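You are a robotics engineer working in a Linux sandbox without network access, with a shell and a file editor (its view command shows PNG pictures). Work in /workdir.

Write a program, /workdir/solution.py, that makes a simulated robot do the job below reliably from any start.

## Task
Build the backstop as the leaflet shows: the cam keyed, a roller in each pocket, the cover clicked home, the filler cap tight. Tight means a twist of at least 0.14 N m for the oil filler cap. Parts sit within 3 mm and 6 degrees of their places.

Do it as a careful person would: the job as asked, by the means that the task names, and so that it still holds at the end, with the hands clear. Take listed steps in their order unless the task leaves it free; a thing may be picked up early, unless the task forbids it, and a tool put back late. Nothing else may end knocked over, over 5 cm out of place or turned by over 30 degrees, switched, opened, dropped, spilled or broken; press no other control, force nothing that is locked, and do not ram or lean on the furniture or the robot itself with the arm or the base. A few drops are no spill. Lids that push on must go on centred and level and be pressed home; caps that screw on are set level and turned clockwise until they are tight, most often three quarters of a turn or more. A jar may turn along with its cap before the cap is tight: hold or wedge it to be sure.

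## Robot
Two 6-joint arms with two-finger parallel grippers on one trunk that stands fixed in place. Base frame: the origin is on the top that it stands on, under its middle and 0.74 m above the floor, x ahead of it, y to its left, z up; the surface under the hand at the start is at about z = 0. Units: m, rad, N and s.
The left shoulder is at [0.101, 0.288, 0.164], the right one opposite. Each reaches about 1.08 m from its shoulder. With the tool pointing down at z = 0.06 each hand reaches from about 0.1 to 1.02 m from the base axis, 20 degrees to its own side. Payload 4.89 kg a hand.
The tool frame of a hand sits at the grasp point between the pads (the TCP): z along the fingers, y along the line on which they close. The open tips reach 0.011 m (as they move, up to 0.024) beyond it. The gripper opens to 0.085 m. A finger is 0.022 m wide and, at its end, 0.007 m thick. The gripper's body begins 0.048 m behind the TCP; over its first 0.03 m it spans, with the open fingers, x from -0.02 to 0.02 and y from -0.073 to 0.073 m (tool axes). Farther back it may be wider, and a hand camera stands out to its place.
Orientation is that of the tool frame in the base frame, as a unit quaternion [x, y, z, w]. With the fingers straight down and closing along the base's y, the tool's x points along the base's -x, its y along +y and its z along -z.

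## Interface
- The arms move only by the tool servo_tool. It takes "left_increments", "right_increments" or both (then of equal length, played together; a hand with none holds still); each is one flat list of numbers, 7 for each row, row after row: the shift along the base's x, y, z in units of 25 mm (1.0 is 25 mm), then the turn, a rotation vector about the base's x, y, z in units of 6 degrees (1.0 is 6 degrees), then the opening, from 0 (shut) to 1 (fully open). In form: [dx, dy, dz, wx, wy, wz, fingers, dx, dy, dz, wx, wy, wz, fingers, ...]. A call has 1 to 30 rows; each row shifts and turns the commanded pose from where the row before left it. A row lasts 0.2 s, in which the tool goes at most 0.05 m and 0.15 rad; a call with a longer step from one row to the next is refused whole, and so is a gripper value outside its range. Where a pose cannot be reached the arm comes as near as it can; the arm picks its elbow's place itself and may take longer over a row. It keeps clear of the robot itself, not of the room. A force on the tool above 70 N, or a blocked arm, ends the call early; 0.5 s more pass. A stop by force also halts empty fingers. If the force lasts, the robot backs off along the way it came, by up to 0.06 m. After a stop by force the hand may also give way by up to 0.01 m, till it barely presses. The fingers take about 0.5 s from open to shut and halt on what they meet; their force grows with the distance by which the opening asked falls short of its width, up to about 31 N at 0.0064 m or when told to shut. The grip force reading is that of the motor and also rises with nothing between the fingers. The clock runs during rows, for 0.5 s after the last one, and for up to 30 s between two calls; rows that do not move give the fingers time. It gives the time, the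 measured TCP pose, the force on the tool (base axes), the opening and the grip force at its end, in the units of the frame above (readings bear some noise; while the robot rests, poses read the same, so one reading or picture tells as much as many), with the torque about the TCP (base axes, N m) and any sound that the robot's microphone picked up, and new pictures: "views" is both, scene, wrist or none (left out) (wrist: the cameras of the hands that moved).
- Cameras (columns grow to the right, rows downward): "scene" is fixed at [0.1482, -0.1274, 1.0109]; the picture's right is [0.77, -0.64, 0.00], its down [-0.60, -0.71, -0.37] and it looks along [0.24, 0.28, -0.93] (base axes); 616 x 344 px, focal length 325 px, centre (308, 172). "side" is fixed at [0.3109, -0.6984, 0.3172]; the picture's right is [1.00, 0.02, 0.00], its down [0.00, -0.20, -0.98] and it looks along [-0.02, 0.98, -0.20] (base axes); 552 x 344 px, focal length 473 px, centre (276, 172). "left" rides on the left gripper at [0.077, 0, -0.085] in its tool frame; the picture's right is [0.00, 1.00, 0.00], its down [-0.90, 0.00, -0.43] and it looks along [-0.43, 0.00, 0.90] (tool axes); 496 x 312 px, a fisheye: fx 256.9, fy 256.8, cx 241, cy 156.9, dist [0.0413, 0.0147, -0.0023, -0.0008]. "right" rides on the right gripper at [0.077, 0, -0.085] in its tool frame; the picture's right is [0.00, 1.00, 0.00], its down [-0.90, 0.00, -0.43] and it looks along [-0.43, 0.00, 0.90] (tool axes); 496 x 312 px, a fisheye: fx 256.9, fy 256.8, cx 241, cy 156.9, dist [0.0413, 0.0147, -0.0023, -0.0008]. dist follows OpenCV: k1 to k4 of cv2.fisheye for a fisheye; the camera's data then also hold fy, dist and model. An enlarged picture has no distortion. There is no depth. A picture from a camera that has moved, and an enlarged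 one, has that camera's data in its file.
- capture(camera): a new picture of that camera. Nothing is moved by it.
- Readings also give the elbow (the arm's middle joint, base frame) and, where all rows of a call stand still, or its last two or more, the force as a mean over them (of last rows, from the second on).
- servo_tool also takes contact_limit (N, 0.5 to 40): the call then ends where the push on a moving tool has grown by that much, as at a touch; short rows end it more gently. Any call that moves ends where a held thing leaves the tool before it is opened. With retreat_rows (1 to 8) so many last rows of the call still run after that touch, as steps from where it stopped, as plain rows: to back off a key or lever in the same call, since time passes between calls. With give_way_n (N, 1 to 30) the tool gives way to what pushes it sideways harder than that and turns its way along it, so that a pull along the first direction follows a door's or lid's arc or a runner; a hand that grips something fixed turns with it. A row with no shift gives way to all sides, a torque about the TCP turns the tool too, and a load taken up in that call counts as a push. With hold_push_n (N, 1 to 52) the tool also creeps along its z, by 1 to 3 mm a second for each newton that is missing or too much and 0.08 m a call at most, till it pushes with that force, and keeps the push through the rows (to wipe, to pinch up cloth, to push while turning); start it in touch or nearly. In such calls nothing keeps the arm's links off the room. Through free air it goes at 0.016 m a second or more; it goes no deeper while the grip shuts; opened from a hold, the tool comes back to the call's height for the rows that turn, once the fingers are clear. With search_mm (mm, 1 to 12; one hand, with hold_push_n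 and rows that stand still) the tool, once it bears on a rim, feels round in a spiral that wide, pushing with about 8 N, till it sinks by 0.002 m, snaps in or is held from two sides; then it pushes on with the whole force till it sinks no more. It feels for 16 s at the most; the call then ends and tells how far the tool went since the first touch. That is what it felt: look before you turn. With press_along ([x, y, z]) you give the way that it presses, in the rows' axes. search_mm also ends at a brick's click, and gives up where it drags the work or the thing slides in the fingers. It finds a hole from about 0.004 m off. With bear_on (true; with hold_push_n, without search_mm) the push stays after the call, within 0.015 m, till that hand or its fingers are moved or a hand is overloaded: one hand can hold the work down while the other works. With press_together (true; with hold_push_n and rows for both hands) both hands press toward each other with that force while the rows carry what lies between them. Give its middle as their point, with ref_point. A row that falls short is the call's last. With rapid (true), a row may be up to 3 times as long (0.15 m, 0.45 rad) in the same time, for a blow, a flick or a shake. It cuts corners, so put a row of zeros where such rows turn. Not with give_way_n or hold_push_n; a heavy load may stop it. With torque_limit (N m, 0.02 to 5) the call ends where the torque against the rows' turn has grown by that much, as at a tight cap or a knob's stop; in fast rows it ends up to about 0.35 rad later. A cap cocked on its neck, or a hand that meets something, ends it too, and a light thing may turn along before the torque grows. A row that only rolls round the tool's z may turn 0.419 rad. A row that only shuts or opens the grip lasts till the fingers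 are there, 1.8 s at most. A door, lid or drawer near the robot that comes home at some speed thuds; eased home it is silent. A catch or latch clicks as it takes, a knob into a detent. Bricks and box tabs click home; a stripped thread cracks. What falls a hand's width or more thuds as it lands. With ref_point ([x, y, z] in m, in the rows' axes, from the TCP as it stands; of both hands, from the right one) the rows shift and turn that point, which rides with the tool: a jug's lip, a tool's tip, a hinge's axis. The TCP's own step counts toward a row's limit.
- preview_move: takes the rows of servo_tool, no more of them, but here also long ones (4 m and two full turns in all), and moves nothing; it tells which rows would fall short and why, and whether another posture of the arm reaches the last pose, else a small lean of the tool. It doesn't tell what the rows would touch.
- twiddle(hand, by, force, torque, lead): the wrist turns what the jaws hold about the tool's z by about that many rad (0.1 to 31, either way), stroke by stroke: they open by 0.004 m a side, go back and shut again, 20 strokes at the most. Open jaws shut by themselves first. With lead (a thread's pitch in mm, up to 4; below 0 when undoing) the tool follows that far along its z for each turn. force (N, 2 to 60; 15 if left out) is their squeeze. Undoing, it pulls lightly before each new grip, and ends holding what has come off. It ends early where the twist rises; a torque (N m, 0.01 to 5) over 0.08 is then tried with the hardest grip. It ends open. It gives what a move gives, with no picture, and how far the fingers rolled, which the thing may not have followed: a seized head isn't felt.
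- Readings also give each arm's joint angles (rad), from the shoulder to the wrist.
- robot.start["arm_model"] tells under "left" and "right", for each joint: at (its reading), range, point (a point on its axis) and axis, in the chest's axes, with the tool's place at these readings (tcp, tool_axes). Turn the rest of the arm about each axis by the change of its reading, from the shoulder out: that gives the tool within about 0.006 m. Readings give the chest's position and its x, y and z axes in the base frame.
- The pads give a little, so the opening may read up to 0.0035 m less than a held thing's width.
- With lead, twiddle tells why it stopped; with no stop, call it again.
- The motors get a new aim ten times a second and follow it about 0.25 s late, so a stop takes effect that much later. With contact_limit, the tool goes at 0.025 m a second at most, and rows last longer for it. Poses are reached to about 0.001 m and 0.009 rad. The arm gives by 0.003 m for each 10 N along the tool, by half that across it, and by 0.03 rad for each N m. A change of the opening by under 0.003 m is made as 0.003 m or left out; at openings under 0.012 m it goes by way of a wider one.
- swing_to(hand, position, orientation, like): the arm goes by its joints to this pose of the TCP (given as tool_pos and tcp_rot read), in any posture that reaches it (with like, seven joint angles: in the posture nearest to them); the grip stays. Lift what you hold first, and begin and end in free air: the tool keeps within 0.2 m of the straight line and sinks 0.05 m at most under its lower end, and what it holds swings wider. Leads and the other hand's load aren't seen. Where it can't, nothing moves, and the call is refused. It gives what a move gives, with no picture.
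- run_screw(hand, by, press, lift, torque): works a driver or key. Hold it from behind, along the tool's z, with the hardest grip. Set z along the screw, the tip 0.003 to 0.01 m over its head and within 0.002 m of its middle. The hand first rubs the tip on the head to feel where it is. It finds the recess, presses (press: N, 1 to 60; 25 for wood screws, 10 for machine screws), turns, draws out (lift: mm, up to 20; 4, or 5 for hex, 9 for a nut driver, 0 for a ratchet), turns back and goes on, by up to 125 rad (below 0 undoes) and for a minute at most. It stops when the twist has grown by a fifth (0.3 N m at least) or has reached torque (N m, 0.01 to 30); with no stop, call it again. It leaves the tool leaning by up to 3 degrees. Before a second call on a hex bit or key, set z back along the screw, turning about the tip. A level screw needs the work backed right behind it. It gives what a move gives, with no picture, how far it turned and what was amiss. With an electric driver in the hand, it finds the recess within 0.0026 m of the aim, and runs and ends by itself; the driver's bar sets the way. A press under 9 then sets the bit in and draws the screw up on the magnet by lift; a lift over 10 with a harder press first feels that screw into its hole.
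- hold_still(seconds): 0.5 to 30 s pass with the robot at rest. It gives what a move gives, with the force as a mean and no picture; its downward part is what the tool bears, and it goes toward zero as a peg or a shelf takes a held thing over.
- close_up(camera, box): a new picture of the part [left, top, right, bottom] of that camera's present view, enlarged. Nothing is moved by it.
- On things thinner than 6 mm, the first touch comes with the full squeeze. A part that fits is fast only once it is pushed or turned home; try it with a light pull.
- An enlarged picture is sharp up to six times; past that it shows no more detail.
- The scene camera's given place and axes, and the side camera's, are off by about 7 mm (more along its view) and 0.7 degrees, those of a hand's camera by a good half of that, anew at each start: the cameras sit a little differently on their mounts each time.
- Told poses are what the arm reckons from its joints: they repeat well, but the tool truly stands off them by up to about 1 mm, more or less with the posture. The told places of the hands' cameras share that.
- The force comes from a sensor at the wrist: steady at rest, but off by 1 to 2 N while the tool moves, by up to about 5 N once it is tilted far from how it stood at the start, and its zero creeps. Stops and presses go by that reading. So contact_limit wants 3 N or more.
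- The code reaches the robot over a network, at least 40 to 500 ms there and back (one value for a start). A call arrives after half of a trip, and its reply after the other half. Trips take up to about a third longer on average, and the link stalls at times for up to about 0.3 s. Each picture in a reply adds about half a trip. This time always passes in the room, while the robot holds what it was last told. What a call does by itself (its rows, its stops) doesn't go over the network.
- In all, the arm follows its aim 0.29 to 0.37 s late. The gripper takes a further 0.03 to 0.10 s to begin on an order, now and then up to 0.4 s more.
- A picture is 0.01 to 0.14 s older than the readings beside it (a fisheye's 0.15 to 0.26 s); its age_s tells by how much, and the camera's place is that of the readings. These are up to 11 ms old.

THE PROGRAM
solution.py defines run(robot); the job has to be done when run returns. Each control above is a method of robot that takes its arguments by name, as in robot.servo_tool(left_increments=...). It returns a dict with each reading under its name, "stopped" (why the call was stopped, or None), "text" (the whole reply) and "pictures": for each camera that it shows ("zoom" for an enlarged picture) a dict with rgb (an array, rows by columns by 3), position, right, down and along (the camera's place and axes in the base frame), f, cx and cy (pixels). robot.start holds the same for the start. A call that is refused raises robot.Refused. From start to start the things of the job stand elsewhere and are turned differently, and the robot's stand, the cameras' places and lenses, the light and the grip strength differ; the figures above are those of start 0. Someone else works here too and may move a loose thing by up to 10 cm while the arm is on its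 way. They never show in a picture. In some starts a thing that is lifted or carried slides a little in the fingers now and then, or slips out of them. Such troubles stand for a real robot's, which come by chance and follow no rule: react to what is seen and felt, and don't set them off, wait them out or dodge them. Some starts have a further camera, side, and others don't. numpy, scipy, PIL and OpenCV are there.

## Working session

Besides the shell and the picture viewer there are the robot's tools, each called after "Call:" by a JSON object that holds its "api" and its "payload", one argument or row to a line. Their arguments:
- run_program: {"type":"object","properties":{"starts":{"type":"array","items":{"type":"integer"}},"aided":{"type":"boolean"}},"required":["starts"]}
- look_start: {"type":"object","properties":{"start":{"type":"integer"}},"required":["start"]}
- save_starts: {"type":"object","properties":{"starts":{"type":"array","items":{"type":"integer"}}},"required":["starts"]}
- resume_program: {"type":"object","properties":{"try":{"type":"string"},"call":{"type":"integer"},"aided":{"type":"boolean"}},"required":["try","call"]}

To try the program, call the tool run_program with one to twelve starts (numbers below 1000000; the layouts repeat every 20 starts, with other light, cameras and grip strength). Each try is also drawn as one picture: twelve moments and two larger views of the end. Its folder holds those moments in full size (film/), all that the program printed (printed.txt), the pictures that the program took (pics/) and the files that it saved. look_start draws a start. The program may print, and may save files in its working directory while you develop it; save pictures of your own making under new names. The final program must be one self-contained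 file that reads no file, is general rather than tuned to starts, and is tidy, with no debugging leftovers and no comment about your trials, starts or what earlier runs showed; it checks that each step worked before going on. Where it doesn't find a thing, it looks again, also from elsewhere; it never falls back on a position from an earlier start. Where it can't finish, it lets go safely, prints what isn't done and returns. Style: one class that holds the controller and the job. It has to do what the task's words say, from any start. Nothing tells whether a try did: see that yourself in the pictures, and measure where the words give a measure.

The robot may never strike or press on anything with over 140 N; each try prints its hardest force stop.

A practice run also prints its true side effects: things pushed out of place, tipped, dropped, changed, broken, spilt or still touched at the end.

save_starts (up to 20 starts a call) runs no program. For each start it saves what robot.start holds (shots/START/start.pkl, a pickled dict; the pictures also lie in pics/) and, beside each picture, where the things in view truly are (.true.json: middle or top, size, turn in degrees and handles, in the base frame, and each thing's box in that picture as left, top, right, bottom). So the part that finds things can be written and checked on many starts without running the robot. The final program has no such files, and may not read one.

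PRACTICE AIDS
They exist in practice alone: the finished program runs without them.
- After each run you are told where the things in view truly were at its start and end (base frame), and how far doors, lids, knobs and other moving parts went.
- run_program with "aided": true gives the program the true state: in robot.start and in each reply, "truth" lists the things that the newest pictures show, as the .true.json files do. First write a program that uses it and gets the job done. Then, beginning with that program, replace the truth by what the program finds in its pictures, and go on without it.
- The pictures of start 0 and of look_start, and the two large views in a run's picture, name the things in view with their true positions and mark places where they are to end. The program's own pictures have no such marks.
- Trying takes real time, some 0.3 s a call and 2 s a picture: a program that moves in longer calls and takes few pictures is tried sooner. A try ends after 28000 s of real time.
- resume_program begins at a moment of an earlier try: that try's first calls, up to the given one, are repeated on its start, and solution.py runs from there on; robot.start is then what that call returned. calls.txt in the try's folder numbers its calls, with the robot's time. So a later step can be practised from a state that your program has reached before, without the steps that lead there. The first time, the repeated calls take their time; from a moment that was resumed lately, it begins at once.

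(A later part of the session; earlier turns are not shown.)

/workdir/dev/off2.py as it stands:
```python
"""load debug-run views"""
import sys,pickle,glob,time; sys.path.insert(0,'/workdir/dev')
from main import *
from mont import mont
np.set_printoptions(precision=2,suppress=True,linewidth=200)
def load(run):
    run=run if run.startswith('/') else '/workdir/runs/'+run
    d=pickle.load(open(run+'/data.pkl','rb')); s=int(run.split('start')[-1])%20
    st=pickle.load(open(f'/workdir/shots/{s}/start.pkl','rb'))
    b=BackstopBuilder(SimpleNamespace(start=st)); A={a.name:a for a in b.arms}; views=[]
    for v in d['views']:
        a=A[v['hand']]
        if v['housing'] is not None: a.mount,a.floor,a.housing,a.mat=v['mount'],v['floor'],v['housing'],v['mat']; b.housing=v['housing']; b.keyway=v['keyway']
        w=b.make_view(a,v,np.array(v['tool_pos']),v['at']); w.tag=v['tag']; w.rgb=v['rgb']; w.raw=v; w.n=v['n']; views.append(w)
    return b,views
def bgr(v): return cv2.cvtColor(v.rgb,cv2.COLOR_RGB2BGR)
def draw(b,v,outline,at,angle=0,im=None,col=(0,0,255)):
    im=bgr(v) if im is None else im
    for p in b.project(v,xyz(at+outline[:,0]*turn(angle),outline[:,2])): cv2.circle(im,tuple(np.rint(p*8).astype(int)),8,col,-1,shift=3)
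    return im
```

```bash
cd /workdir/dev; sed -n 740,1073p main.py
```

```text
            at = found.at
        return found

    def sees(self, arm, outline, foot, at, slack, angles=(0,)):
        """Whether a part with this outline stands at this height within `slack` of the place."""
        outline = outline + [0, 0, foot]
        view = self.look_down(arm, at, abs(outline[:, 0]).max() + 0.025)
        fits = [self.fit(view, outline, *match[1:])
                for match in self.matches(view, outline, at, 2 * slack, 0.25 * MM, 0.35, angles)[:1]]
        return any(share > 0.6 and abs(place - at) < slack for place, _, share in fits)

    # ------------------------------------------------------------------ handling the parts

    def upright_grasps(self, arm, found):
        """Poses at which to take a standing part, each with the hold that it gives."""
        hold, yaws = self.PARTS[found.name].hold, self.yaws(arm, found.at)
        if found.name == "key":
            yaws = [yaw for yaw in wrap(found.angle, self.keyway, 90) + 180 * np.arange(-3, 4) if yaws[0] <= yaw <= yaws[-1]]
        if found.name == "cam":
            middle = self.heading(arm, self.housing)
            yaws = [yaw for yaw in yaws if abs(wrap(yaw + self.keyway - found.angle - middle)) < self.YAW_RANGE - 10]
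        return {holding(hold, found.at, found.foot, yaw): hold for yaw in yaws}

    def tipped_grasps(self, arm, found):
        """The same for a tipped part: it is taken across its axis, so that a tilt stands it up."""
        part, grasps = self.PARTS[found.name], {}
        for forward, tilt in product((1, -1), range(-40, 61, 5)):
            yaw = wrap(found.angle + 90 - 90 * forward, self.heading(arm, found.at))
            tip = found.tip * (forward if found.name == "cap" else np.sign(tilt))
            lowest = (24 * MM - 11j * MM * np.sign(tilt)) * turn(tilt)
            offset = 21 * MM * turn(tilt)               # from the part's middle to the TCP: up + i * forward
            offset += max(0.0, lowest.real + MM - part.width / 2 - offset.real)
            if tip and -40 <= tilt - tip <= 60:
                upright = offset / turn(tip)
                pose = Pose(found.at + offset.imag * turn(yaw), part.width / 2 + offset.real, yaw, tilt)
                grasps[pose] = Hold(-upright.imag, part.middle + upright.real, tilt - tip)
        return grasps

    def end_grasps(self, arm, found):
        """Poses at which to take a lying part by its ends, only to move it to a freer spot."""
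        below = self.finger_reach(2 * self.PARTS[found.name].middle) + MM
        yaws = wrap(found.angle + np.array([90, 270]), self.heading(arm, found.at))
        holds = [Hold(ahead * MM, below, 0) for ahead in (0, -7, 7)]
        return {holding(hold, found.at, 0.0, yaw): hold for hold in holds for yaw in yaws}

    def plan_grasp(self, arm, found):
        """How to take a part: the pose, the hold and the width between the fingers. A lying part is
        taken by its ends if its sides are hemmed in, and the other way after a miss."""
        part, local = self.PARTS[found.name], (self.places() - found.at) / turn(found.angle)
        if found.tip == 90:
            room = self.room((abs(local.real) < part.middle + 3 * MM) & (abs(local.imag) < part.width / 2 + 2.5 * MM))
            ways = [(self.tipped_grasps(arm, found), part.width), (self.end_grasps(arm, found), 2 * part.middle)]
            ways.sort(key=lambda way: -min(0, max(self.clearance(arm, pose, way[1] + part.play, room) for pose in way[0])))
            grasps, width = ways[sum(abs(at - found.at) < 0.015 for at in self.misses) % 2]
        else:
            room = self.room(abs(local) < (part.middle if found.tip else part.radius) + 3 * MM)
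            grasps, width = (self.tipped_grasps if found.tip else self.upright_grasps)(arm, found), part.width
        options = [[pose._replace(z=pose.z + 0.025), pose] for pose in grasps]
        pose = self.choose(arm, options, width + part.play, 0.01, room)[1]
        return pose, grasps[pose], width

    def pick(self, arm, found):
        """Take a part from above and lift it. Tells whether it is in the hand."""
        part = self.PARTS[found.name]
        goal, hold, width = self.plan_grasp(arm, found)
        self.forget(found.name, found.at)
        arm.opening = width + part.play
        self.approach(arm, goal._replace(z=goal.z + 0.025))
        if self.lower(arm, goal.z, 6) < goal.z + 1.5 * MM:
            self.grip(arm, 0.0)
            if self.holds(arm, width):
                pose = self.measured(arm)
                hold = Hold(hold.ahead + ((goal.at - pose.at) / turn(pose.yaw)).real, hold.below + pose.z - goal.z, hold.tilt)
                arm.load = SimpleNamespace(name=found.name, width=width, radius=max(part.radius, width / 2),
                                           hold=hold, angle=found.angle - pose.yaw)
            else:
                self.grip(arm, width + part.play)
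        if not arm.load:
            self.misses.append(found.at)
            if sum(abs(at - found.at) < 0.015 for at in self.misses) < 3:
                self.expect(found.name, found.at, 0.55)
        self.shift(arm, rise=0.03, step=0.01)
        return arm.load is not None

    def let_go(self, arm, play):
        width, arm.load = arm.load.width, None
        self.grip(arm, width + play)
        self.shift(arm, rise=0.03, step=0.01)

    def put_down(self, arm):
        """Stand the held part on a bare spot of the mat near by, to be taken afresh from there."""
        load, room = arm.load, self.room()
        places, space = self.places()[::12, ::12], room[::12, ::12] - load.radius
        spots = (space > 0.03) & (abs(places - arm.base) > 0.28) & (abs(places.imag) < 0.4) & (places.real > 0.12)
        order = np.argsort((abs(places - arm.pose.at) - 2 * np.minimum(space, 0.06))[spots])
        for at in places[spots][order][:40]:
            options = [[holding(load.hold, at, foot, yaw) for foot in (0.02, 0)] for yaw in self.yaws(arm, at, 20)]
            options = [poses for poses in options if self.clearance(arm, poses[1], load.width, room) > 0.008]
            with suppress(self.OutOfReach):
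                above, goal = self.choose(arm, options, load.width, 0.025, room)
                self.make_way(arm, at)
                self.travel(arm, above)
                self.lower(arm, goal.z - 6 * MM, 4)
                self.let_go(arm, 12 * MM)
                self.expect(load.name, at, 2.0)
                return
        raise RuntimeError(f"there is no room to put the {load.name} down")

    def take(self, name):
        """Find a part and pick it up. Gives the arm that holds it, and whether the part had tipped."""
        for at in islice(self.search(name), 40):
            for arm in self.arms_for(at):
                with suppress(self.OutOfReach):
                    found = self.inspect(arm, name, at)
                    if found and self.pick(arm, found):
                        return arm, found.tip
                    break
        raise RuntimeError(f"no {name} was found within reach")

    def fetch(self, name):
        """Get a part into a hand, upright; a tipped one is stood up first. Gives the arm."""
        for _ in range(6):
            arm, tipped = self.take(name)
            if not tipped:
                return arm
            self.put_down(arm)
        raise RuntimeError(f"the {name} won't stand up")

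    def insert(self, arm, at, yaw, start, seat, slack, force):
        """Bring the held part over its place and lower its foot from `start` to `seat`, feeling round
        where it bears more than `slack` too early. Tells whether it got there."""
        above, goal = (holding(arm.load.hold, at, foot, yaw) for foot in (start, seat))
        for aside in (0, *(0.9 * MM * turn(yaw + np.array([0, 180, 90, 270])))):
            self.approach(arm, above._replace(at=above.at + aside))
            if self.lower(arm, goal.z, force) < goal.z + slack:
                return True
            self.move(arm, arm.pose._replace(z=above.z), step=0.01)
        return False

    def press(self, arm, at, yaw, top, force, opening=0.0):
        """Press with the fingertips on something whose top should be at this height. Gives how much
        higher it is."""
        level = top + self.finger_reach(opening)
        self.travel(arm, Pose(at, level + 0.025, yaw))
        self.grip(arm, opening)
        height = self.lower(arm, level - force / self.STIFFNESS - 2 * MM, force)
        self.shift(arm, rise=0.025, step=0.01)
        return height - level

    # ------------------------------------------------------------------ the job

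    def get_bearings(self):
        for arm in self.arms:
            self.move(arm, arm.pose._replace(z=max(arm.pose.z, 0.36)))
        for arm in sorted(self.arms, key=lambda arm: -arm.side * arm.pose.at.imag):
            self.park(arm)
        views = self.survey()
        for arm in self.arms:
            chroma = np.concatenate([view.chroma[::8, ::8].ravel() for view in views if view.arm is arm])
            green = chroma[(chroma.real > 0.04) & (chroma.imag > 0.04)]
            arm.mat = complex(np.median(green.real), np.median(green.imag))
        found = [(share, at) for view in views for share, at, _ in self.matches(view, self.HOUSING, view.at, 0.2, MM, 0.6)
                 if self.mat_around(view, at, 25 * MM, 0.045) < 0.3 < self.mat_around(view, at, 0.095, 0.0)]
        if not found:
            raise RuntimeError("the housing wasn't found")
        self.housing = max(found, key=lambda match: match[0])[1]
        self.map_bench(views)
        from_above = [view for arm in self.arms[::-1] for view in self.calibrate(arm)[::3]]
        self.housing = np.mean([arm.housing for arm in self.arms])
        self.keyway = self.find_keyway(from_above)
        self.map_bench(views)
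        for view in views:
            self.spot(view)

    def map_bench(self, views):
        """Map the bare mat. Where it ends ahead, the leaflet's slope begins."""
        mat = np.any([self.update_map(view) for view in views], axis=0)
        mat = ndimage.binary_opening(mat, np.ones((7, 7))) | (abs(self.places() - self.housing) < 0.07)
        ends = np.where(mat, self.places().real, -1).max(axis=0)
        self.leaflet = ndimage.minimum_filter1d(np.where(ends > 0.35, ends, 0.6), 15)

    def install(self, name, put_in, secure, *where):
        """Fetch a part, put it in and make sure of it. One that won't go in is taken afresh."""
        for _ in range(6):
            with suppress(self.Dropped):
                arm = self.fetch(name)
                put_in(arm, *where)
                if arm.load:
                    self.put_down(arm)
            self.make_way(self.at_work, self.housing)
            if secure(self.at_work, *where):
                return
        raise RuntimeError(f"the {name} didn't go in")

    def put_cam(self, arm):
        yaw = wrap(self.keyway - arm.load.angle, self.heading(arm, self.housing))
        if self.insert(arm, arm.housing, yaw, 60 * MM, 16 * MM, 8 * MM, 8):
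            self.let_go(arm, 7 * MM)

    def secure_cam(self, arm):
        return self.sees(arm, self.CAM, 18 * MM, arm.housing, 2 * MM, self.keyway + np.arange(-6, 7))

    def key_yaw(self, arm):
        """The yaw nearest to the present one at which the fingers close across the keyway."""
        middle = self.heading(arm, self.housing)
        yaws = [yaw for yaw in wrap(self.keyway + np.array([0, 180]), middle) if abs(yaw - middle) < self.YAW_RANGE]
        return min(yaws, key=lambda yaw: abs(yaw - arm.pose.yaw))

    def put_key(self, arm):
        seat = arm.housing + self.KEY_SEAT * turn(self.keyway)
        if self.insert(arm, seat, self.key_yaw(arm), 60 * MM, 31 * MM, 10 * MM, 5):
            self.let_go(arm, 6 * MM)

    def secure_key(self, arm):
        self.stack = 60 * MM
        beside = arm.housing + (self.KEY_SEAT + 9 * MM) * turn(self.keyway)     # so as to miss the shaft
        return any(abs(self.press(arm, beside, self.key_yaw(arm), 59.7 * MM, force)) < 2 * MM for force in (12, 25))

    def put_roller(self, arm, pocket):
        seat = arm.housing + self.ROLLER_SEAT * turn(self.keyway + pocket)
        inward = np.angle(arm.housing - seat, deg=True)
        for skew in sorted(range(-20, 21, 5), key=abs):
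            yaw = wrap(inward + skew, self.heading(arm, self.housing))
            foot = (25.4 + 0.08 * abs(skew)) * MM
            if self.reachable(arm, [holding(arm.load.hold, seat, z, yaw) for z in (0.06, foot)]):
                if self.insert(arm, seat, yaw, 50 * MM, foot, 2.5 * MM, 5):
                    self.let_go(arm, 4 * MM)
                return

    def secure_roller(self, arm, pocket):
        seat = arm.housing + self.ROLLER_SEAT * turn(self.keyway + pocket)
        return self.sees(arm, self.ROLLER_TOP, 18.5 * MM, seat, 3 * MM)

    def free_yaw(self, arm):
        return np.clip(arm.pose.yaw, *self.yaws(arm, self.housing)[[0, -1]])

    def put_cover(self, arm):
        if self.insert(arm, arm.housing, self.free_yaw(arm), 63 * MM, 45.3 * MM, 4 * MM, 10):
            self.let_go(arm, 10 * MM)

    def secure_cover(self, arm):
        self.stack = 73 * MM
        return self.sees(arm, self.COVER, 45.5 * MM, arm.housing, 3 * MM) and self.click_home(arm, 0.0)

    def click_home(self, arm, opening):
        """Press on the cover's hub till its catch is heard."""
        for force in (38, 40, 40):
            if not self.latched:
                self.press(arm, arm.housing, self.free_yaw(arm), 71.3 * MM, force, opening)
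        return self.latched

    def twist(self, arm):
        """The torque against a clockwise turn, at rest."""
        self.call(self.robot.hold_still, seconds=0.5)
        return self.reading(arm, "torque")[2]

    def screw(self, arm):
        """Give the cap three quarters of a turn under a light push. Tells whether it was braked."""
        self.shift(arm, rise=-7 / self.STIFFNESS)
        return self.shift(arm, yaw=-270, swing=9.1, torque_limit=0.07)

    def put_cap(self, arm):
        if self.insert(arm, arm.housing, self.heading(arm, self.housing) + 135, 77 * MM, 65 * MM, 5.5 * MM, 4):
            self.screw(arm)
            self.let_go(arm, 10 * MM)

    def tighten(self, arm, zero):
        """Turn on in short steps till the cap is hard on its seat. Gives the twist that it took."""
        self.shift(arm, rise=-6 / self.STIFFNESS)
        twists = [0.0, 0.0]
        while len(twists) < 14 and np.median(twists[-3:]) < 1.7 * self.TIGHT:
            self.shift(arm, yaw=-4.0, swing=1.5)
            twists.append(self.reading(arm, "torque")[2] - zero)
        return np.median(twists[-3:])

    def secure_cap(self, arm):
        """Screw the cap in, stroke by stroke, and tighten it once it is braked."""
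        self.stack = 93 * MM
        view = self.look_down(arm, arm.housing, 0.04)
        if np.mean(self.sample(view, view.chroma.real, arm.housing + 12 * MM * turn(np.arange(36) * 10), 0.09) < -0.3) < 0.8:
            return False
        width, start = self.PARTS["cap"].width, Pose(arm.housing, 102 * MM, self.heading(arm, self.housing) + 135)
        self.travel(arm, start._replace(z=0.125))
        braked = tight = False
        for _ in range(12):
            arm.opening = width + 10 * MM
            self.move(arm, *[start._replace(z=start.z + 6 * MM)] * 2, swing=22)
            for rise in (3 * MM, 0):
                self.trim(arm, 0.7)
                self.move(arm, *[start._replace(z=start.z + rise)] * 2)
            zero = np.mean([self.twist(arm) for _ in range(3)])
            self.grip(arm, width + 2 * MM)
            self.grip(arm, 0.0)
            if braked:
                braked, tight = False, self.tighten(arm, zero) > 1.3 * self.TIGHT
            else:
                braked = self.screw(arm) or self.twist(arm) - zero > 0.11
            self.grip(arm, width + 10 * MM)
            self.move(arm, arm.pose._replace(z=start.z + 6 * MM))
            if tight:
                break
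        if not self.click_home(arm, width + 10 * MM):
            raise RuntimeError("the cover has come off its catch")
        if not tight or self.press(arm, arm.housing, self.free_yaw(arm), 86.8 * MM, 6) > 2 * MM:
            raise RuntimeError("the cap won't screw home")
        return True

    def withdraw(self):
        """Put down whatever is held and take the hands clear."""
        for arm in sorted(self.arms, key=lambda arm: arm is not self.at_work):
            with suppress(RuntimeError, self.robot.Refused):
                if arm.load:
                    self.put_down(arm)
            with suppress(RuntimeError, self.robot.Refused):
                if not arm.load:
                    self.grip(arm, max(arm.opening, 0.04))
                self.park(arm, arm.stowed)

    def run(self):
        steps = [("cam", self.put_cam, self.secure_cam), ("key", self.put_key, self.secure_key),
                 *(("roller", self.put_roller, self.secure_roller, pocket) for pocket in self.POCKETS),
                 ("cover", self.put_cover, self.secure_cover), ("cap", self.put_cap, self.secure_cap)]
        try:
            self.get_bearings()
            while steps:
                self.install(*steps[0])
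                del steps[0]
        except (RuntimeError, self.robot.Refused) as error:
            print(f"Not done: {', '.join(step[0] for step in steps)} ({error}).")
        self.withdraw()


def run(robot):
    BackstopBuilder(robot).run()
```

```bash
cd /workdir/dev; cat wrap.py mk.sh t38.py strays.py; cat res.py
```

```text
import pickle, time, traceback, zlib, base64
RESUME = None
INJECT = {}
WHERE = (0.0, 1.0)
def SCRIPT(b): b.run()
np.set_printoptions(precision=2, suppress=True, linewidth=200)
_print = print
LOG = open('log.txt', 'w'); TRACE = open('trace.txt', 'w')
def print(*a, **k):
    _print(*a, **k, file=LOG); LOG.flush()
    if str(a[0]).startswith('Not done'): _print(*a)

class Spy:
    def __init__(s, robot):
        s.r = robot; s.start = robot.start; s.Refused = robot.Refused; s.n = 0; s.truth = None; s.last = 'left'; s.drop = None; s.rng = np.random.default_rng(int(robot.start['pictures']['left']['rgb'].sum()))
    def __getattr__(s, name):
        f = getattr(s.r, name)
        def call(**k):
            s.n += 1
            if name == 'servo_tool' and s.drop:
                arm, goal, left = s.drop; key = arm.name + '_increments'
                if key in k and arm.load:
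                    rows = np.array(k[key]).reshape(-1, 7); p = np.array(s.b.state[arm.name + '_tool_pos']) + np.cumsum(rows[:, :3], 0) * 0.025
                    near = np.nonzero(abs(p[:, 0] + 1j * p[:, 1] - goal) <= left)[0]
                    if len(near):
                        i = max(0, near[0] - 1); rows = np.vstack([rows, np.zeros((5, 7))])[:min(30, i + 7)]
                        rows[i:i + 4, 6] = (arm.load.width + 0.006) / 0.085; k[key] = [float(x) for x in rows.ravel()]; s.drop = None
                        print(f'   [{s.n}] INJECT {arm.load.name} at', c(complex(*p[near[0], :2]) - s.b.housing), 'from housing, z', round(p[near[0], 2] * 1000))
                        o = f(**k); o = s.r.servo_tool(**{key: [0.0] * 28}); s.n += 1; o['stopped'] = 'injected'; return o
            o = f(**k)
            if name not in ('preview_move', 'close_up', 'capture'):
                for h in ('left', 'right'):
                    if h + '_increments' in k or (name != 'servo_tool' and h == s.last):
                        s.last = h; a = [x for x in s.b.arms if x.name == h][0]
                        rot = (Rotation.from_quat(o[h + '_tcp_rot']) * a.aim[1].inv()).as_rotvec(degrees=True)
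                        _print(s.n, f"{o['clock']:.1f}", name[:5], h[0], len(k.get(h + '_increments', [])) // 7, {x: y for x, y in k.items() if 'incr' not in x}, 'aim', a.aim[0] * 1000, round(a.pose.yaw, 1), round(a.pose.tilt, 1),
                               'err', (np.array(o[h + '_tool_pos']) - a.aim[0]) * 1000, rot, 'F', o[h + '_ft_force'], 'T', o[h + '_torque'], 'o', o[h + '_opening'], 'STOP' if o['stopped'] else '', file=TRACE); TRACE.flush()
            if o.get('truth'): s.truth = o['truth']
            if o.get('stopped') and 'as much as was asked' not in o['stopped']: print(f"   [{s.n}] {o.get('clock')} STOP {name}: {str(o['stopped'])[:90]}")
            for line in o['text'].split('\n'):
                if 'heard' in line: print(f"   [{s.n}] {line[:150]}")
            if name == 'preview_move' and 'fall short' in o['text']: print(f"   [{s.n}] preview: {o['text'][:160]!r}")
            return o
        return call

def c(z): return f"({z.real*1000:.1f},{z.imag*1000:.1f})"

class Debug(BackstopBuilder):
    views = []; tag = ''; fresh = False
    def say(s, *a): print(f"[{s.robot.n}] t={s.state['clock']:.0f}", *a)
    def make_view(s, arm, shot, tool, at):
        v = BackstopBuilder.make_view(arm, shot, tool, at)
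        s.views.append(dict(shot, hand=arm.name, tool_pos=tool, at=at, mount=arm.mount.copy(), floor=arm.floor, mat=arm.mat, tag=s.tag, n=s.robot.n,
                            housing=arm.housing, hold=arm.load and tuple(arm.load.hold), pose=tuple(s.measured(arm)), keyway=s.keyway, truth=s.robot.truth, opening=float(s.reading(arm, 'opening'))))
        return v
    def calibrate(s, arm):
        s.tag = 'housing'; m = arm.mount.copy(); v = super().calibrate(arm)
        s.say('calib', arm.name, (arm.mount - m) * 1000, c(arm.housing), round(arm.floor * 1000, 2)); return v
    def wide_look(s, *a):
        s.tag = 'survey'; return super().wide_look(*a)
    def get_bearings(s):
        super().get_bearings(); s.say('keyway', round(s.keyway, 2), [(x.name, c(x.at), round(float(x.share), 2)) for x in s.sightings if x.share > .5])
    def inspect(s, arm, name, at):
        s.tag = name; f = super().inspect(arm, name, at); s.tag = name + '_after'
        s.say('inspect', arm.name, name, c(at), '->', f and (c(f.at), round(float(f.angle), 1), f.tip, f.foot)); return f
    def pick(s, arm, found):
        r = super().pick(arm, found); s.say('pick', found.name, r, 'yaw', round(arm.pose.yaw), 'tilt', round(arm.pose.tilt), 'open', s.reading(arm, 'opening')); return r
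    def put_down(s, arm):
        h = arm.load.hold; super().put_down(arm); s.say('put_down', c(s.sightings[-1].at), 'yaw', round(arm.pose.yaw), 'tilt', round(arm.pose.tilt), 'foot', round((arm.pose.z - 0.03 - h.below) * 1000, 1))
    def press(s, arm, *a):
        r = super().press(arm, *a); s.say('press', round(a[2] * 1000, 1), a[3], 'proud', round(r * 1000, 1)); return r
    def fit(s, *a):
        s.last_fit = r = super().fit(*a); return r
    def sees(s, arm, outline, foot, at, *a):
        s.last_fit = None; r = super().sees(arm, outline, foot, at, *a); f = s.last_fit
        s.say('sees', r, f and (c(f[0] - at), round(float(f[1]), 1), round(float(f[2]), 2))); return r
    def tighten(s, arm, zero):
        y = arm.pose.yaw; r = super().tighten(arm, zero); s.say('tighten', round(r, 3), round(y - arm.pose.yaw), s.reading(arm, 'torque')[2], s.reading(arm, 'ft_force')); return r
    def screw(s, arm):
        p = s.measured(arm); r = super().screw(arm); q = s.measured(arm); s.say('screw', r, round(p.z * 1000, 1), round((p.z - q.z) * 1000, 1), round(p.yaw - arm.pose.yaw), s.reading(arm, 'torque')[2]); return r
    def move(s, arm, *a, **k):
        name = arm.load and arm.load.name
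        try: return super().move(arm, *a, **k)
        except s.Dropped: s.say('DROPPED at', c(s.measured(arm).at), round(s.measured(arm).z * 1000)); s.where(name); raise
    def where(s, name):
        s.robot.hold_still(seconds=2.0); T = {}
        for cam in ('scene', s.at_work.name):
            for t in s.robot.capture(camera=cam).get('truth') or []: T[t['name'], tuple(t['centre'])] = t
        for t in T.values():
            if name + ' ' in t['name'] + ' ' and (name != 'roller' or t['tilt'] > 3 or abs(complex(*t['centre'][:2]) - s.housing) < 0.09 and abs(t['centre'][2] - 0.031) > 0.002):
                d = complex(*t['centre'][:2]) - s.housing
                print('      truth', t['name'], 'from housing', c(d), 'r', round(abs(d) * 1000), 'z', t['centre'][2], 'tilt', t['tilt'], 'yaw', t['yaw'])
    def insert(s, arm, *a, **k):
        spy = s.robot
        if s.fresh and spy.rng.random() < INJECT.get(arm.load.name, 0):
            way = abs(arm.pose.at - a[0]); spy.drop = arm, a[0] - arm.load.hold.ahead * turn(a[1]), (0.002 + way * spy.rng.uniform(*WHERE) if WHERE[1] > 0.5 else spy.rng.uniform(*WHERE))
        s.fresh = False
        r = super().insert(arm, *a, **k); s.say('insert', r, 'foot', round((s.measured(arm).z - arm.load.hold.below) * 1000, 1), 'open', s.reading(arm, 'opening'), 'F', s.reading(arm, 'ft_force')); return r
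    def install(s, name, *a):
        s.checkpoint(); s.fresh = True
        s.say('install', name); return super().install(name, *a)
    def checkpoint(s):
        d = {k: v for k, v in s.__dict__.items() if k not in ('robot', 'state', 'at_work')}
        d['arms'] = [SimpleNamespace(**dict(vars(a), pose=tuple(a.pose), lens=dict(a.lens, rgb=np.zeros_like(a.lens['rgb'])))) for a in s.arms]
        try: pickle.dump(d, open(f'state_{s.robot.n}.pkl', 'wb'))
        except Exception as e: print('no checkpoint', e)
    def snap(s, arm, tag):
        old, s.tag = s.tag, tag; p = s.measured(arm)
        s.picture(arm, p.at + arm.load.hold.ahead * turn(p.yaw), p.z - arm.load.hold.below + 0.02, 0.045); s.tag = old

def run(robot):
    spy = Spy(robot)
    if RESUME:
        b = Debug.__new__(Debug); b.robot = spy; b.state = robot.start; b.__dict__.update(pickle.loads(zlib.decompress(base64.b64decode(RESUME)))); spy.n = RESUME_N
        for a in b.arms: a.pose = Pose(*a.pose)
        b.at_work = b.arms[0]; b.latched = getattr(b, 'latched', False); b.misses = getattr(b, 'misses', [])
    else:
        b = Debug(spy)
    spy.b = b
    try:
        SCRIPT(b)
    except Exception:
        print(traceback.format_exc()); _print(traceback.format_exc()[-90:])
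    finally:
        b.say('end'); pickle.dump(dict(views=b.views), open('data.pkl', 'wb'))
#!/bin/bash
# mk.sh ['extra python']
cd /workdir; cat dev/main.py dev/wrap.py > solution.py; echo "$1" >> solution.py; python -m py_compile solution.py && echo built
from strays import *
def terrain(b,at,ignore=False):
    r=abs(at-b.housing)/MM
    prof=np.array([60,52,44.5,50.5,10,16])[np.searchsorted([17,20.5,42,48.5,70],r)]*MM
    return np.where((b.free|ignore)[b.cells(at)]&(r>55),0,prof)
def blobs(b,before,after,thr=0.8,thr2=1.5):
    G=b.grid(after.at,150,0.7*MM)
    old,new=(b.sample(v,v.image,G,0.03) for v in (before,after))
    old*=cv2.medianBlur(np.uint8(np.clip(100*(new/old).mean(2),0,255)),101)[...,None]/100
    k=np.ones((3,3),np.uint8)
    d=np.maximum(new-cv2.dilate(old,k),cv2.erode(old,k)-new).max(2)
    mat=b.sample(after,b.is_mat(after),G,0.03)>0.5
    M=d>np.where(mat,thr2,thr)
    M=ndimage.binary_closing(M,iterations=3)
    M=ndimage.binary_opening(ndimage.binary_fill_holes(M),iterations=3)
    L,n=ndimage.label(M); out=[]
    cam=after.tool+after.arm.mount[:3]@after.axes; c=complex(*cam[:2])
    for l in range(1,n+1):
        P=G[L==l]
        if len(P)*.49<30: continue
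        for z in np.arange(0.07,0,-0.002):
            Q=c+(P-c)*(cam[2]-z)/(cam[2]-0.03)
            if z<terrain(b,Q.mean())+0.008: break
        out.append((d[L==l].sum(),Q))
    return [q for _,q in sorted(out,key=lambda x:-x[0])],d,M,G
if __name__=='__main__':
  ims=[];lab=[];last=None
  for s,b,r,n,t in cases():
    if b is not last: b.map_bench([v for v in b.views if v.tag=='survey'][:6]); last=b
    at=complex(*t['centre'][:2])
    B,d,M,G=blobs(b,r,n)
    info=[(len(P)//2,complex(np.round((P.mean()-at)*1000)),'vac' if any(abs(complex(*o['centre'][:2])-P.mean())<0.015 for o in r.raw['truth']) else '') for P in B]
    if t['centre'][2]<0.007: continue
    print(s,t['name'][-6:],t['centre'][2],t['tilt'],round(abs(at-b.housing)*1000),info)
    G2=b.grid(at,66,0.4*MM); z=t['centre'][2]
    im=np.clip(b.sample(n,n.image,G2,z)**2-4,0,255).astype(np.uint8)[...,::-1].copy()
    for P in B:
        q=(P-at)/(0.4*MM)+66+66j; h=cv2.convexHull(np.int32(np.c_[q.imag,q.real])); cv2.polylines(im,[h],True,(0,0,255))
    ims.append(im); lab.append(f"{s} {z*1000:.0f} {t['tilt']}")
  mont(ims,10,'/workdir/pics/m1.png',1.1,lab)
from off2 import *
import re
def cases():
    out=[]
    for s in (306,307,310,311,312,313,314,315):
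        b,views=load(f'033_start{s}')
        R=[v for v in views if v.tag=='ref']; N=[v for v in views if v.tag=='new']
        b.views=views
        for r,n in zip(R,N):
            old=[np.array(t['centre']) for t in r.raw['truth']]
            new=[t for t in n.raw['truth'] if ('roller' in t['name'] or 'key' in t['name']) and min(np.linalg.norm(o-t['centre']) for o in old)>0.008 and abs(complex(*t['centre'][:2])-b.housing)<0.115]
            if new: out.append((s,b,r,n,new[0]))
    return out
"""res.py run call 'code' : build solution.py that resumes from the state saved at that call"""
import sys,zlib,base64,textwrap
run,n,code=sys.argv[1:4]
blob=base64.b64encode(zlib.compress(open(f'/workdir/runs/{run}/state_{n}.pkl','rb').read())).decode()
if code.endswith('.py'): code=open(code).read()
else: code='def SCRIPT(b):\n'+textwrap.indent(code,'    ')
open('/workdir/solution.py','w').write(open('/workdir/dev/main.py').read()+open('/workdir/dev/wrap.py').read()+f'\nRESUME={blob!r}\nRESUME_N={n}\n'+code+'\n')
print('built',len(blob))
```

```bash
cd /workdir/dev; cp main.py main_v4.py; ./mk.sh
```

```text
built
```

Call:
{"api": "run_program", "payload": {
  "starts": [400,401,402,403,404,405,406,407,408,409],
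  "aided": true
}}

```text
start 400: the program ran to its end; ended at 1144 s after 650 calls; force stops 0; side effects: none; picture: runs/034_start400/film.png
truly, at the start (base frame, m): star cam middle [0.223, 0.116, 0.017], turned -158.0 degrees; black shaft key middle [0.43, 0.215, 0.022], turned -90.0 degrees; clutch roller middle [0.317, 0.142, 0.013], turned -21.0 degrees; clutch roller middle [0.364, -0.114, 0.013], turned -168.0 degrees; clutch roller middle [0.454, -0.108, 0.013], turned 81.0 degrees; clutch roller middle [0.238, -0.015, 0.013], turned -175.0 degrees; clutch roller middle [0.27, -0.01, 0.013], turned 18.0 degrees; backstop cover middle [0.346, 0.44, 0.014], turned -85.0 degrees; oil filler cap middle [0.32, 0.204, 0.012], turned 171.0 degrees; backstop leaflet middle [0.622, 0.038, 0.133], turned -80.0 degrees; wire brush middle [0.66, 0.495, 0.02], turned -110.0 degrees; masking tape middle [0.64, -0.305, 0.013], turned -90.0 degrees
truly, at the end (base frame, m): star cam middle [0.389, 0.095, 0.035], turned -89.0 degrees; black shaft key middle [0.377, 0.095, 0.042], turned -89.0 degrees; clutch roller middle [0.331, 0.123, 0.023], turned -1.0 degrees; clutch roller middle [0.419, 0.094, 0.031], turned -165.0 degrees; clutch roller middle [0.4, 0.122, 0.031], turned 14.0 degrees; clutch roller middle [0.398, 0.068, 0.031], turned -107.0 degrees; clutch roller middle [0.367, 0.079, 0.031], turned 51.0 degrees; backstop cover middle [0.346, 0.44, 0.014], turned -85.0 degrees; oil filler cap middle [0.32, 0.204, 0.012], turned 171.0 degrees; wire brush middle [0.66, 0.495, 0.02], turned -110.0 degrees
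Not done: roller, cover, cap (no roller was found within reach).

start 401: the program ran to its end; ended at 1171 s after 746 calls; force stops 0; side effects: none; picture: runs/034_start401/film.png
truly, at the start (base frame, m): star cam middle [0.223, 0.202, 0.017], turned 146.0 degrees; black shaft key middle [0.38, 0.215, 0.022], turned -90.0 degrees; clutch roller middle [0.303, 0.25, 0.013], turned -51.0 degrees; clutch roller middle [0.202, 0.071, 0.013], turned -19.0 degrees; clutch roller middle [0.335, 0.211, 0.013], turned -87.0 degrees; clutch roller middle [0.357, -0.121, 0.013], turned -40.0 degrees; clutch roller middle [0.333, -0.03, 0.013], turned -108.0 degrees; backstop cover middle [0.354, 0.375, 0.014], turned -110.0 degrees; oil filler cap middle [0.307, -0.289, 0.012], turned 33.0 degrees; backstop leaflet middle [0.586, 0.066, 0.133], turned -90.0 degrees; wire brush middle [0.61, 0.495, 0.02], turned -110.0 degrees; masking tape middle [0.59, -0.305, 0.013], turned -90.0 degrees
truly, at the end (base frame, m): star cam middle [0.34, 0.095, 0.035], turned -90.0 degrees; black shaft key middle [0.327, 0.095, 0.042], turned -90.0 degrees; clutch roller middle [0.316, 0.078, 0.031], turned -16.0 degrees; clutch roller middle [0.317, 0.112, 0.031], turned -99.0 degrees; clutch roller middle [0.349, 0.068, 0.031], turned 10.0 degrees; clutch roller middle [0.349, 0.122, 0.031], turned 104.0 degrees; clutch roller middle [0.369, 0.094, 0.031], turned 101.0 degrees; backstop cover middle [0.34, 0.095, 0.058], turned -109.0 degrees; oil filler cap middle [0.366, -0.209, 0.015], turned -115.0 degrees; masking tape middle [0.59, -0.305, 0.013], turned -90.0 degrees
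Not done: cap (no cap was found within reach).

start 402: the program ran to its end; ended at 676 s after 430 calls; force stops 0; side effects: none; picture: runs/034_start402/film.png
truly, at the start (base frame, m): star cam middle [0.33, 0.43, 0.017], turned -171.0 degrees; black shaft key middle [0.38, 0.165, 0.022], turned -90.0 degrees; clutch roller middle [0.266, 0.26, 0.013], turned -130.0 degrees; clutch roller middle [0.467, 0.112, 0.013], turned 139.0 degrees; clutch roller middle [0.401, -0.059, 0.013], turned -40.0 degrees; clutch roller middle [0.15, 0.014, 0.013], turned -49.0 degrees; backstop cover middle [0.377, 0.263, 0.014], turned -64.0 degrees; oil filler cap middle [0.373, -0.174, 0.012], turned 54.0 degrees; backstop leaflet middle [0.599, 0.03, 0.133], turned -87.0 degrees; wire brush middle [0.61, 0.445, 0.02], turned -110.0 degrees; masking tape middle [0.59, -0.355, 0.013], turned -90.0 degrees
truly, at the end (base frame, m): star cam middle [0.339, 0.045, 0.035], turned -90.0 degrees; black shaft key middle [0.327, 0.045, 0.042], turned -91.0 degrees; clutch roller middle [0.316, 0.029, 0.031], turned -92.0 degrees; clutch roller middle [0.348, 0.018, 0.031], turned 47.0 degrees; clutch roller middle [0.35, 0.072, 0.031], turned -157.0 degrees; clutch roller middle [0.369, 0.044, 0.031], turned 52.0 degrees; backstop cover middle [0.34, 0.045, 0.058], turned -67.0 degrees; oil filler cap middle [0.34, 0.045, 0.075], turned -71.0 degrees; wire brush middle [0.61, 0.445, 0.02], turned -110.0 degrees; masking tape middle [0.59, -0.355, 0.013], turned -90.0 degrees

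start 403: the program ran to its end; ended at 819 s after 484 calls; force stops 0; side effects: none; picture: runs/034_start403/film.png
truly, at the start (base frame, m): star cam middle [0.223, 0.086, 0.017], turned -95.0 degrees; black shaft key middle [0.43, 0.215, 0.022], turned -90.0 degrees; clutch roller middle [0.525, 0.065, 0.013], turned 70.0 degrees; clutch roller middle [0.463, 0.024, 0.013], turned -137.0 degrees; clutch roller middle [0.496, -0.091, 0.013], turned 13.0 degrees; clutch roller middle [0.489, 0.064, 0.013], turned -159.0 degrees; clutch roller middle [0.171, -0.095, 0.013], turned 157.0 degrees; backstop cover middle [0.48, 0.383, 0.014], turned -8.0 degrees; oil filler cap middle [0.229, -0.064, 0.012], turned 175.0 degrees; masking tape middle [0.64, -0.305, 0.013], turned -90.0 degrees; backstop leaflet middle [0.656, 0.03, 0.133], turned -88.0 degrees; wire brush middle [0.66, 0.495, 0.02], turned -110.0 degrees
truly, at the end (base frame, m): star cam middle [0.389, 0.095, 0.035], turned -90.0 degrees; black shaft key middle [0.377, 0.095, 0.042], turned -90.0 degrees; clutch roller middle [0.366, 0.079, 0.031], turned -101.0 degrees; clutch roller middle [0.418, 0.094, 0.031], turned 76.0 degrees; clutch roller middle [0.4, 0.122, 0.031], turned -98.0 degrees; clutch roller middle [0.398, 0.067, 0.031], turned -86.0 degrees; clutch roller middle [0.367, 0.112, 0.031], turned 174.0 degrees; backstop cover middle [0.39, 0.095, 0.058], turned -13.0 degrees; oil filler cap middle [0.39, 0.095, 0.075], turned -15.0 degrees; wire brush middle [0.66, 0.495, 0.02], turned -110.0 degrees

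start 404: the program ran to its end; ended at 1010 s after 673 calls; force stops 0; side effects: none; picture: runs/034_start404/film.png
truly, at the start (base frame, m): star cam middle [0.239, 0.173, 0.017], turned -65.0 degrees; black shaft key middle [0.43, 0.215, 0.022], turned -90.0 degrees; clutch roller middle [0.24, 0.027, 0.013], turned 75.0 degrees; clutch roller middle [0.368, 0.223, 0.013], turned -61.0 degrees; clutch roller middle [0.294, -0.066, 0.013], turned -34.0 degrees; clutch roller middle [0.464, -0.238, 0.013], turned 34.0 degrees; clutch roller middle [0.404, -0.015, 0.013], turned -174.0 degrees; backstop cover middle [0.271, 0.412, 0.014], turned 88.0 degrees; oil filler cap middle [0.42, -0.185, 0.012], turned -62.0 degrees; wire brush middle [0.66, 0.495, 0.02], turned -110.0 degrees; backstop leaflet middle [0.584, 0.085, 0.133], turned -88.0 degrees; masking tape middle [0.64, -0.305, 0.013], turned -90.0 degrees
truly, at the end (base frame, m): star cam middle [0.389, 0.095, 0.035], turned -90.0 degrees; black shaft key middle [0.377, 0.095, 0.042], turned -90.0 degrees; clutch roller middle [0.398, 0.067, 0.031], turned 146.0 degrees; clutch roller middle [0.366, 0.079, 0.031], turned -20.0 degrees; clutch roller middle [0.331, 0.049, 0.016], turned -93.0 degrees; clutch roller middle [0.399, 0.122, 0.031], turned 57.0 degrees; clutch roller middle [0.418, 0.095, 0.031], turned 77.0 degrees; backstop cover middle [0.271, 0.412, 0.014], turned 88.0 degrees; oil filler cap middle [0.42, -0.185, 0.012], turned -62.0 degrees; wire brush middle [0.66, 0.495, 0.02], turned -110.0 degrees
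Not done: roller, cover, cap (no roller was found within reach).

start 405: the program ran to its end; ended at 888 s after 497 calls; force stops 0; side effects: none; picture: runs/034_start405/film.png
truly, at the start (base frame, m): star cam middle [0.233, 0.162, 0.017], turned 81.0 degrees; black shaft key middle [0.43, 0.215, 0.022], turned -90.0 degrees; clutch roller middle [0.525, 0.0, 0.013], turned -102.0 degrees; clutch roller middle [0.526, 0.048, 0.013], turned 119.0 degrees; clutch roller middle [0.153, -0.218, 0.013], turned -131.0 degrees; clutch roller middle [0.347, -0.043, 0.013], turned -43.0 degrees; clutch roller middle [0.4, -0.006, 0.013], turned -7.0 degrees; backstop cover middle [0.352, 0.3, 0.014], turned 147.0 degrees; oil filler cap middle [0.226, 0.035, 0.012], turned 29.0 degrees; backstop leaflet middle [0.662, 0.135, 0.133], turned -90.0 degrees; wire brush middle [0.66, 0.495, 0.02], turned -110.0 degrees; masking tape middle [0.64, -0.305, 0.013], turned -90.0 degrees
truly, at the end (base frame, m): star cam middle [0.39, 0.095, 0.035], turned -90.0 degrees; black shaft key middle [0.378, 0.095, 0.042], turned -90.0 degrees; clutch roller middle [0.398, 0.067, 0.031], turned -63.0 degrees; clutch roller middle [0.366, 0.079, 0.031], turned -130.0 degrees; clutch roller middle [0.4, 0.122, 0.031], turned 126.0 degrees; clutch roller middle [0.367, 0.112, 0.031], turned 139.0 degrees; clutch roller middle [0.419, 0.095, 0.031], turned -143.0 degrees; backstop cover middle [0.39, 0.095, 0.058], turned 141.0 degrees; oil filler cap middle [0.39, 0.095, 0.075], turned 144.0 degrees; wire brush middle [0.66, 0.495, 0.02], turned -110.0 degrees

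start 406: the program ran to its end; ended at 743 s after 531 calls; force stops 0; side effects: none; picture: runs/034_start406/film.png
truly, at the start (base frame, m): star cam middle [0.352, 0.269, 0.017], turned -56.0 degrees; black shaft key middle [0.43, 0.215, 0.022], turned -90.0 degrees; clutch roller middle [0.386, 0.192, 0.013], turned 123.0 degrees; clutch roller middle [0.359, -0.298, 0.013], turned -15.0 degrees; clutch roller middle [0.51, 0.137, 0.013], turned -158.0 degrees; clutch roller middle [0.24, -0.199, 0.013], turned -53.0 degrees; clutch roller middle [0.487, 0.077, 0.013], turned 141.0 degrees; backstop cover middle [0.474, 0.356, 0.014], turned 161.0 degrees; oil filler cap middle [0.209, 0.172, 0.012], turned 13.0 degrees; backstop leaflet middle [0.641, 0.063, 0.133], turned -89.0 degrees; wire brush middle [0.66, 0.495, 0.02], turned -110.0 degrees; masking tape middle [0.64, -0.305, 0.013], turned -90.0 degrees
truly, at the end (base frame, m): star cam middle [0.389, 0.095, 0.035], turned -90.0 degrees; black shaft key middle [0.377, 0.095, 0.042], turned -90.0 degrees; clutch roller middle [0.367, 0.112, 0.031], turned 47.0 degrees; clutch roller middle [0.398, 0.067, 0.031], turned -174.0 degrees; clutch roller middle [0.399, 0.122, 0.031], turned -163.0 degrees; clutch roller middle [0.418, 0.094, 0.031], turned -126.0 degrees; backstop cover middle [0.39, 0.095, 0.058], turned 148.0 degrees; oil filler cap middle [0.39, 0.095, 0.075], turned 112.0 degrees; wire brush middle [0.66, 0.495, 0.02], turned -110.0 degrees

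start 407: the program ran to its end; ended at 1099 s after 728 calls; force stops 0; side effects: none; picture: runs/034_start407/film.png
truly, at the start (base frame, m): star cam middle [0.075, 0.119, 0.017], turned -58.0 degrees; black shaft key middle [0.33, 0.165, 0.022], turned -90.0 degrees; clutch roller middle [0.369, 0.213, 0.013], turned 39.0 degrees; clutch roller middle [0.383, -0.145, 0.013], turned 48.0 degrees; clutch roller middle [0.095, -0.145, 0.013], turned -88.0 degrees; clutch roller middle [0.142, -0.293, 0.013], turned -54.0 degrees; clutch roller middle [0.244, -0.374, 0.013], turned 94.0 degrees; backstop cover middle [0.398, 0.365, 0.014], turned 122.0 degrees; oil filler cap middle [0.333, -0.057, 0.012], turned 103.0 degrees; backstop leaflet middle [0.532, 0.021, 0.133], turned -90.0 degrees; masking tape middle [0.54, -0.355, 0.013], turned -90.0 degrees; wire brush middle [0.56, 0.445, 0.02], turned -110.0 degrees
truly, at the end (base frame, m): star cam middle [0.289, 0.045, 0.035], turned -90.0 degrees; black shaft key middle [0.277, 0.045, 0.042], turned -90.0 degrees; clutch roller middle [0.266, 0.029, 0.031], turned 69.0 degrees; clutch roller middle [0.298, 0.017, 0.031], turned 160.0 degrees; clutch roller middle [0.319, 0.045, 0.031], turned -83.0 degrees; backstop cover middle [0.29, 0.045, 0.058], turned 118.0 degrees; oil filler cap middle [0.29, 0.045, 0.075], turned -14.0 degrees; wire brush middle [0.56, 0.445, 0.02], turned -110.0 degrees; masking tape middle [0.54, -0.355, 0.013], turned -90.0 degrees

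start 408: the program ran to its end; ended at 688 s after 462 calls; force stops 0; side effects: none; picture: runs/034_start408/film.png
truly, at the start (base frame, m): star cam middle [0.325, 0.185, 0.017], turned -17.0 degrees; black shaft key middle [0.43, 0.115, 0.022], turned -90.0 degrees; clutch roller middle [0.269, -0.08, 0.013], turned -18.0 degrees; clutch roller middle [0.334, 0.103, 0.013], turned 78.0 degrees; clutch roller middle [0.4, -0.237, 0.013], turned -38.0 degrees; clutch roller middle [0.371, -0.402, 0.013], turned -17.0 degrees; clutch roller middle [0.348, -0.225, 0.013], turned -52.0 degrees; backstop cover middle [0.46, 0.31, 0.014], turned 63.0 degrees; oil filler cap middle [0.287, -0.173, 0.012], turned 42.0 degrees; backstop leaflet middle [0.642, 0.007, 0.133], turned -90.0 degrees; masking tape middle [0.64, -0.405, 0.013], turned -90.0 degrees; wire brush middle [0.66, 0.395, 0.02], turned -110.0 degrees
truly, at the end (base frame, m): star cam middle [0.389, -0.005, 0.035], turned -90.0 degrees; black shaft key middle [0.377, -0.005, 0.042], turned -90.0 degrees; clutch roller middle [0.398, -0.032, 0.031], turned 93.0 degrees; clutch roller middle [0.366, -0.021, 0.031], turned -67.0 degrees; clutch roller middle [0.4, 0.022, 0.031], turned 61.0 degrees; clutch roller middle [0.367, 0.012, 0.031], turned 63.0 degrees; clutch roller middle [0.419, -0.006, 0.031], turned -12.0 degrees; backstop cover middle [0.39, -0.005, 0.058], turned 58.0 degrees; oil filler cap middle [0.39, -0.005, 0.075], turned 7.0 degrees; masking tape middle [0.64, -0.405, 0.013], turned -90.0 degrees; wire brush middle [0.66, 0.395, 0.02], turned -110.0 degrees

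start 409: the program ran to its end; ended at 659 s after 441 calls; force stops 0; side effects: none; picture: runs/034_start409/film.png
truly, at the start (base frame, m): star cam middle [0.492, 0.034, 0.017], turned 84.0 degrees; black shaft key middle [0.43, 0.215, 0.022], turned -90.0 degrees; clutch roller middle [0.464, 0.093, 0.013], turned 23.0 degrees; clutch roller middle [0.236, 0.123, 0.013], turned 57.0 degrees; clutch roller middle [0.425, -0.13, 0.013], turned 31.0 degrees; clutch roller middle [0.377, -0.092, 0.013], turned 54.0 degrees; clutch roller middle [0.291, 0.001, 0.013], turned 7.0 degrees; backstop cover middle [0.451, 0.462, 0.014], turned 22.0 degrees; oil filler cap middle [0.471, 0.167, 0.012], turned 18.0 degrees; wire brush middle [0.66, 0.495, 0.02], turned -110.0 degrees; masking tape middle [0.64, -0.305, 0.013], turned -90.0 degrees; backstop leaflet middle [0.65, 0.082, 0.133], turned -89.0 degrees
truly, at the end (base frame, m): star cam middle [0.389, 0.095, 0.035], turned -89.0 degrees; black shaft key middle [0.377, 0.095, 0.042], turned -88.0 degrees; clutch roller middle [0.398, 0.068, 0.031], turned -43.0 degrees; clutch roller middle [0.366, 0.079, 0.031], turned 92.0 degrees; clutch roller middle [0.367, 0.113, 0.031], turned 86.0 degrees; clutch roller middle [0.4, 0.122, 0.031], turned -75.0 degrees; clutch roller middle [0.419, 0.094, 0.031], turned 80.0 degrees; backstop cover middle [0.39, 0.095, 0.058], turned 16.0 degrees; oil filler cap middle [0.39, 0.095, 0.075], turned 112.0 degrees; wire brush middle [0.66, 0.495, 0.02], turned -110.0 degrees
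```

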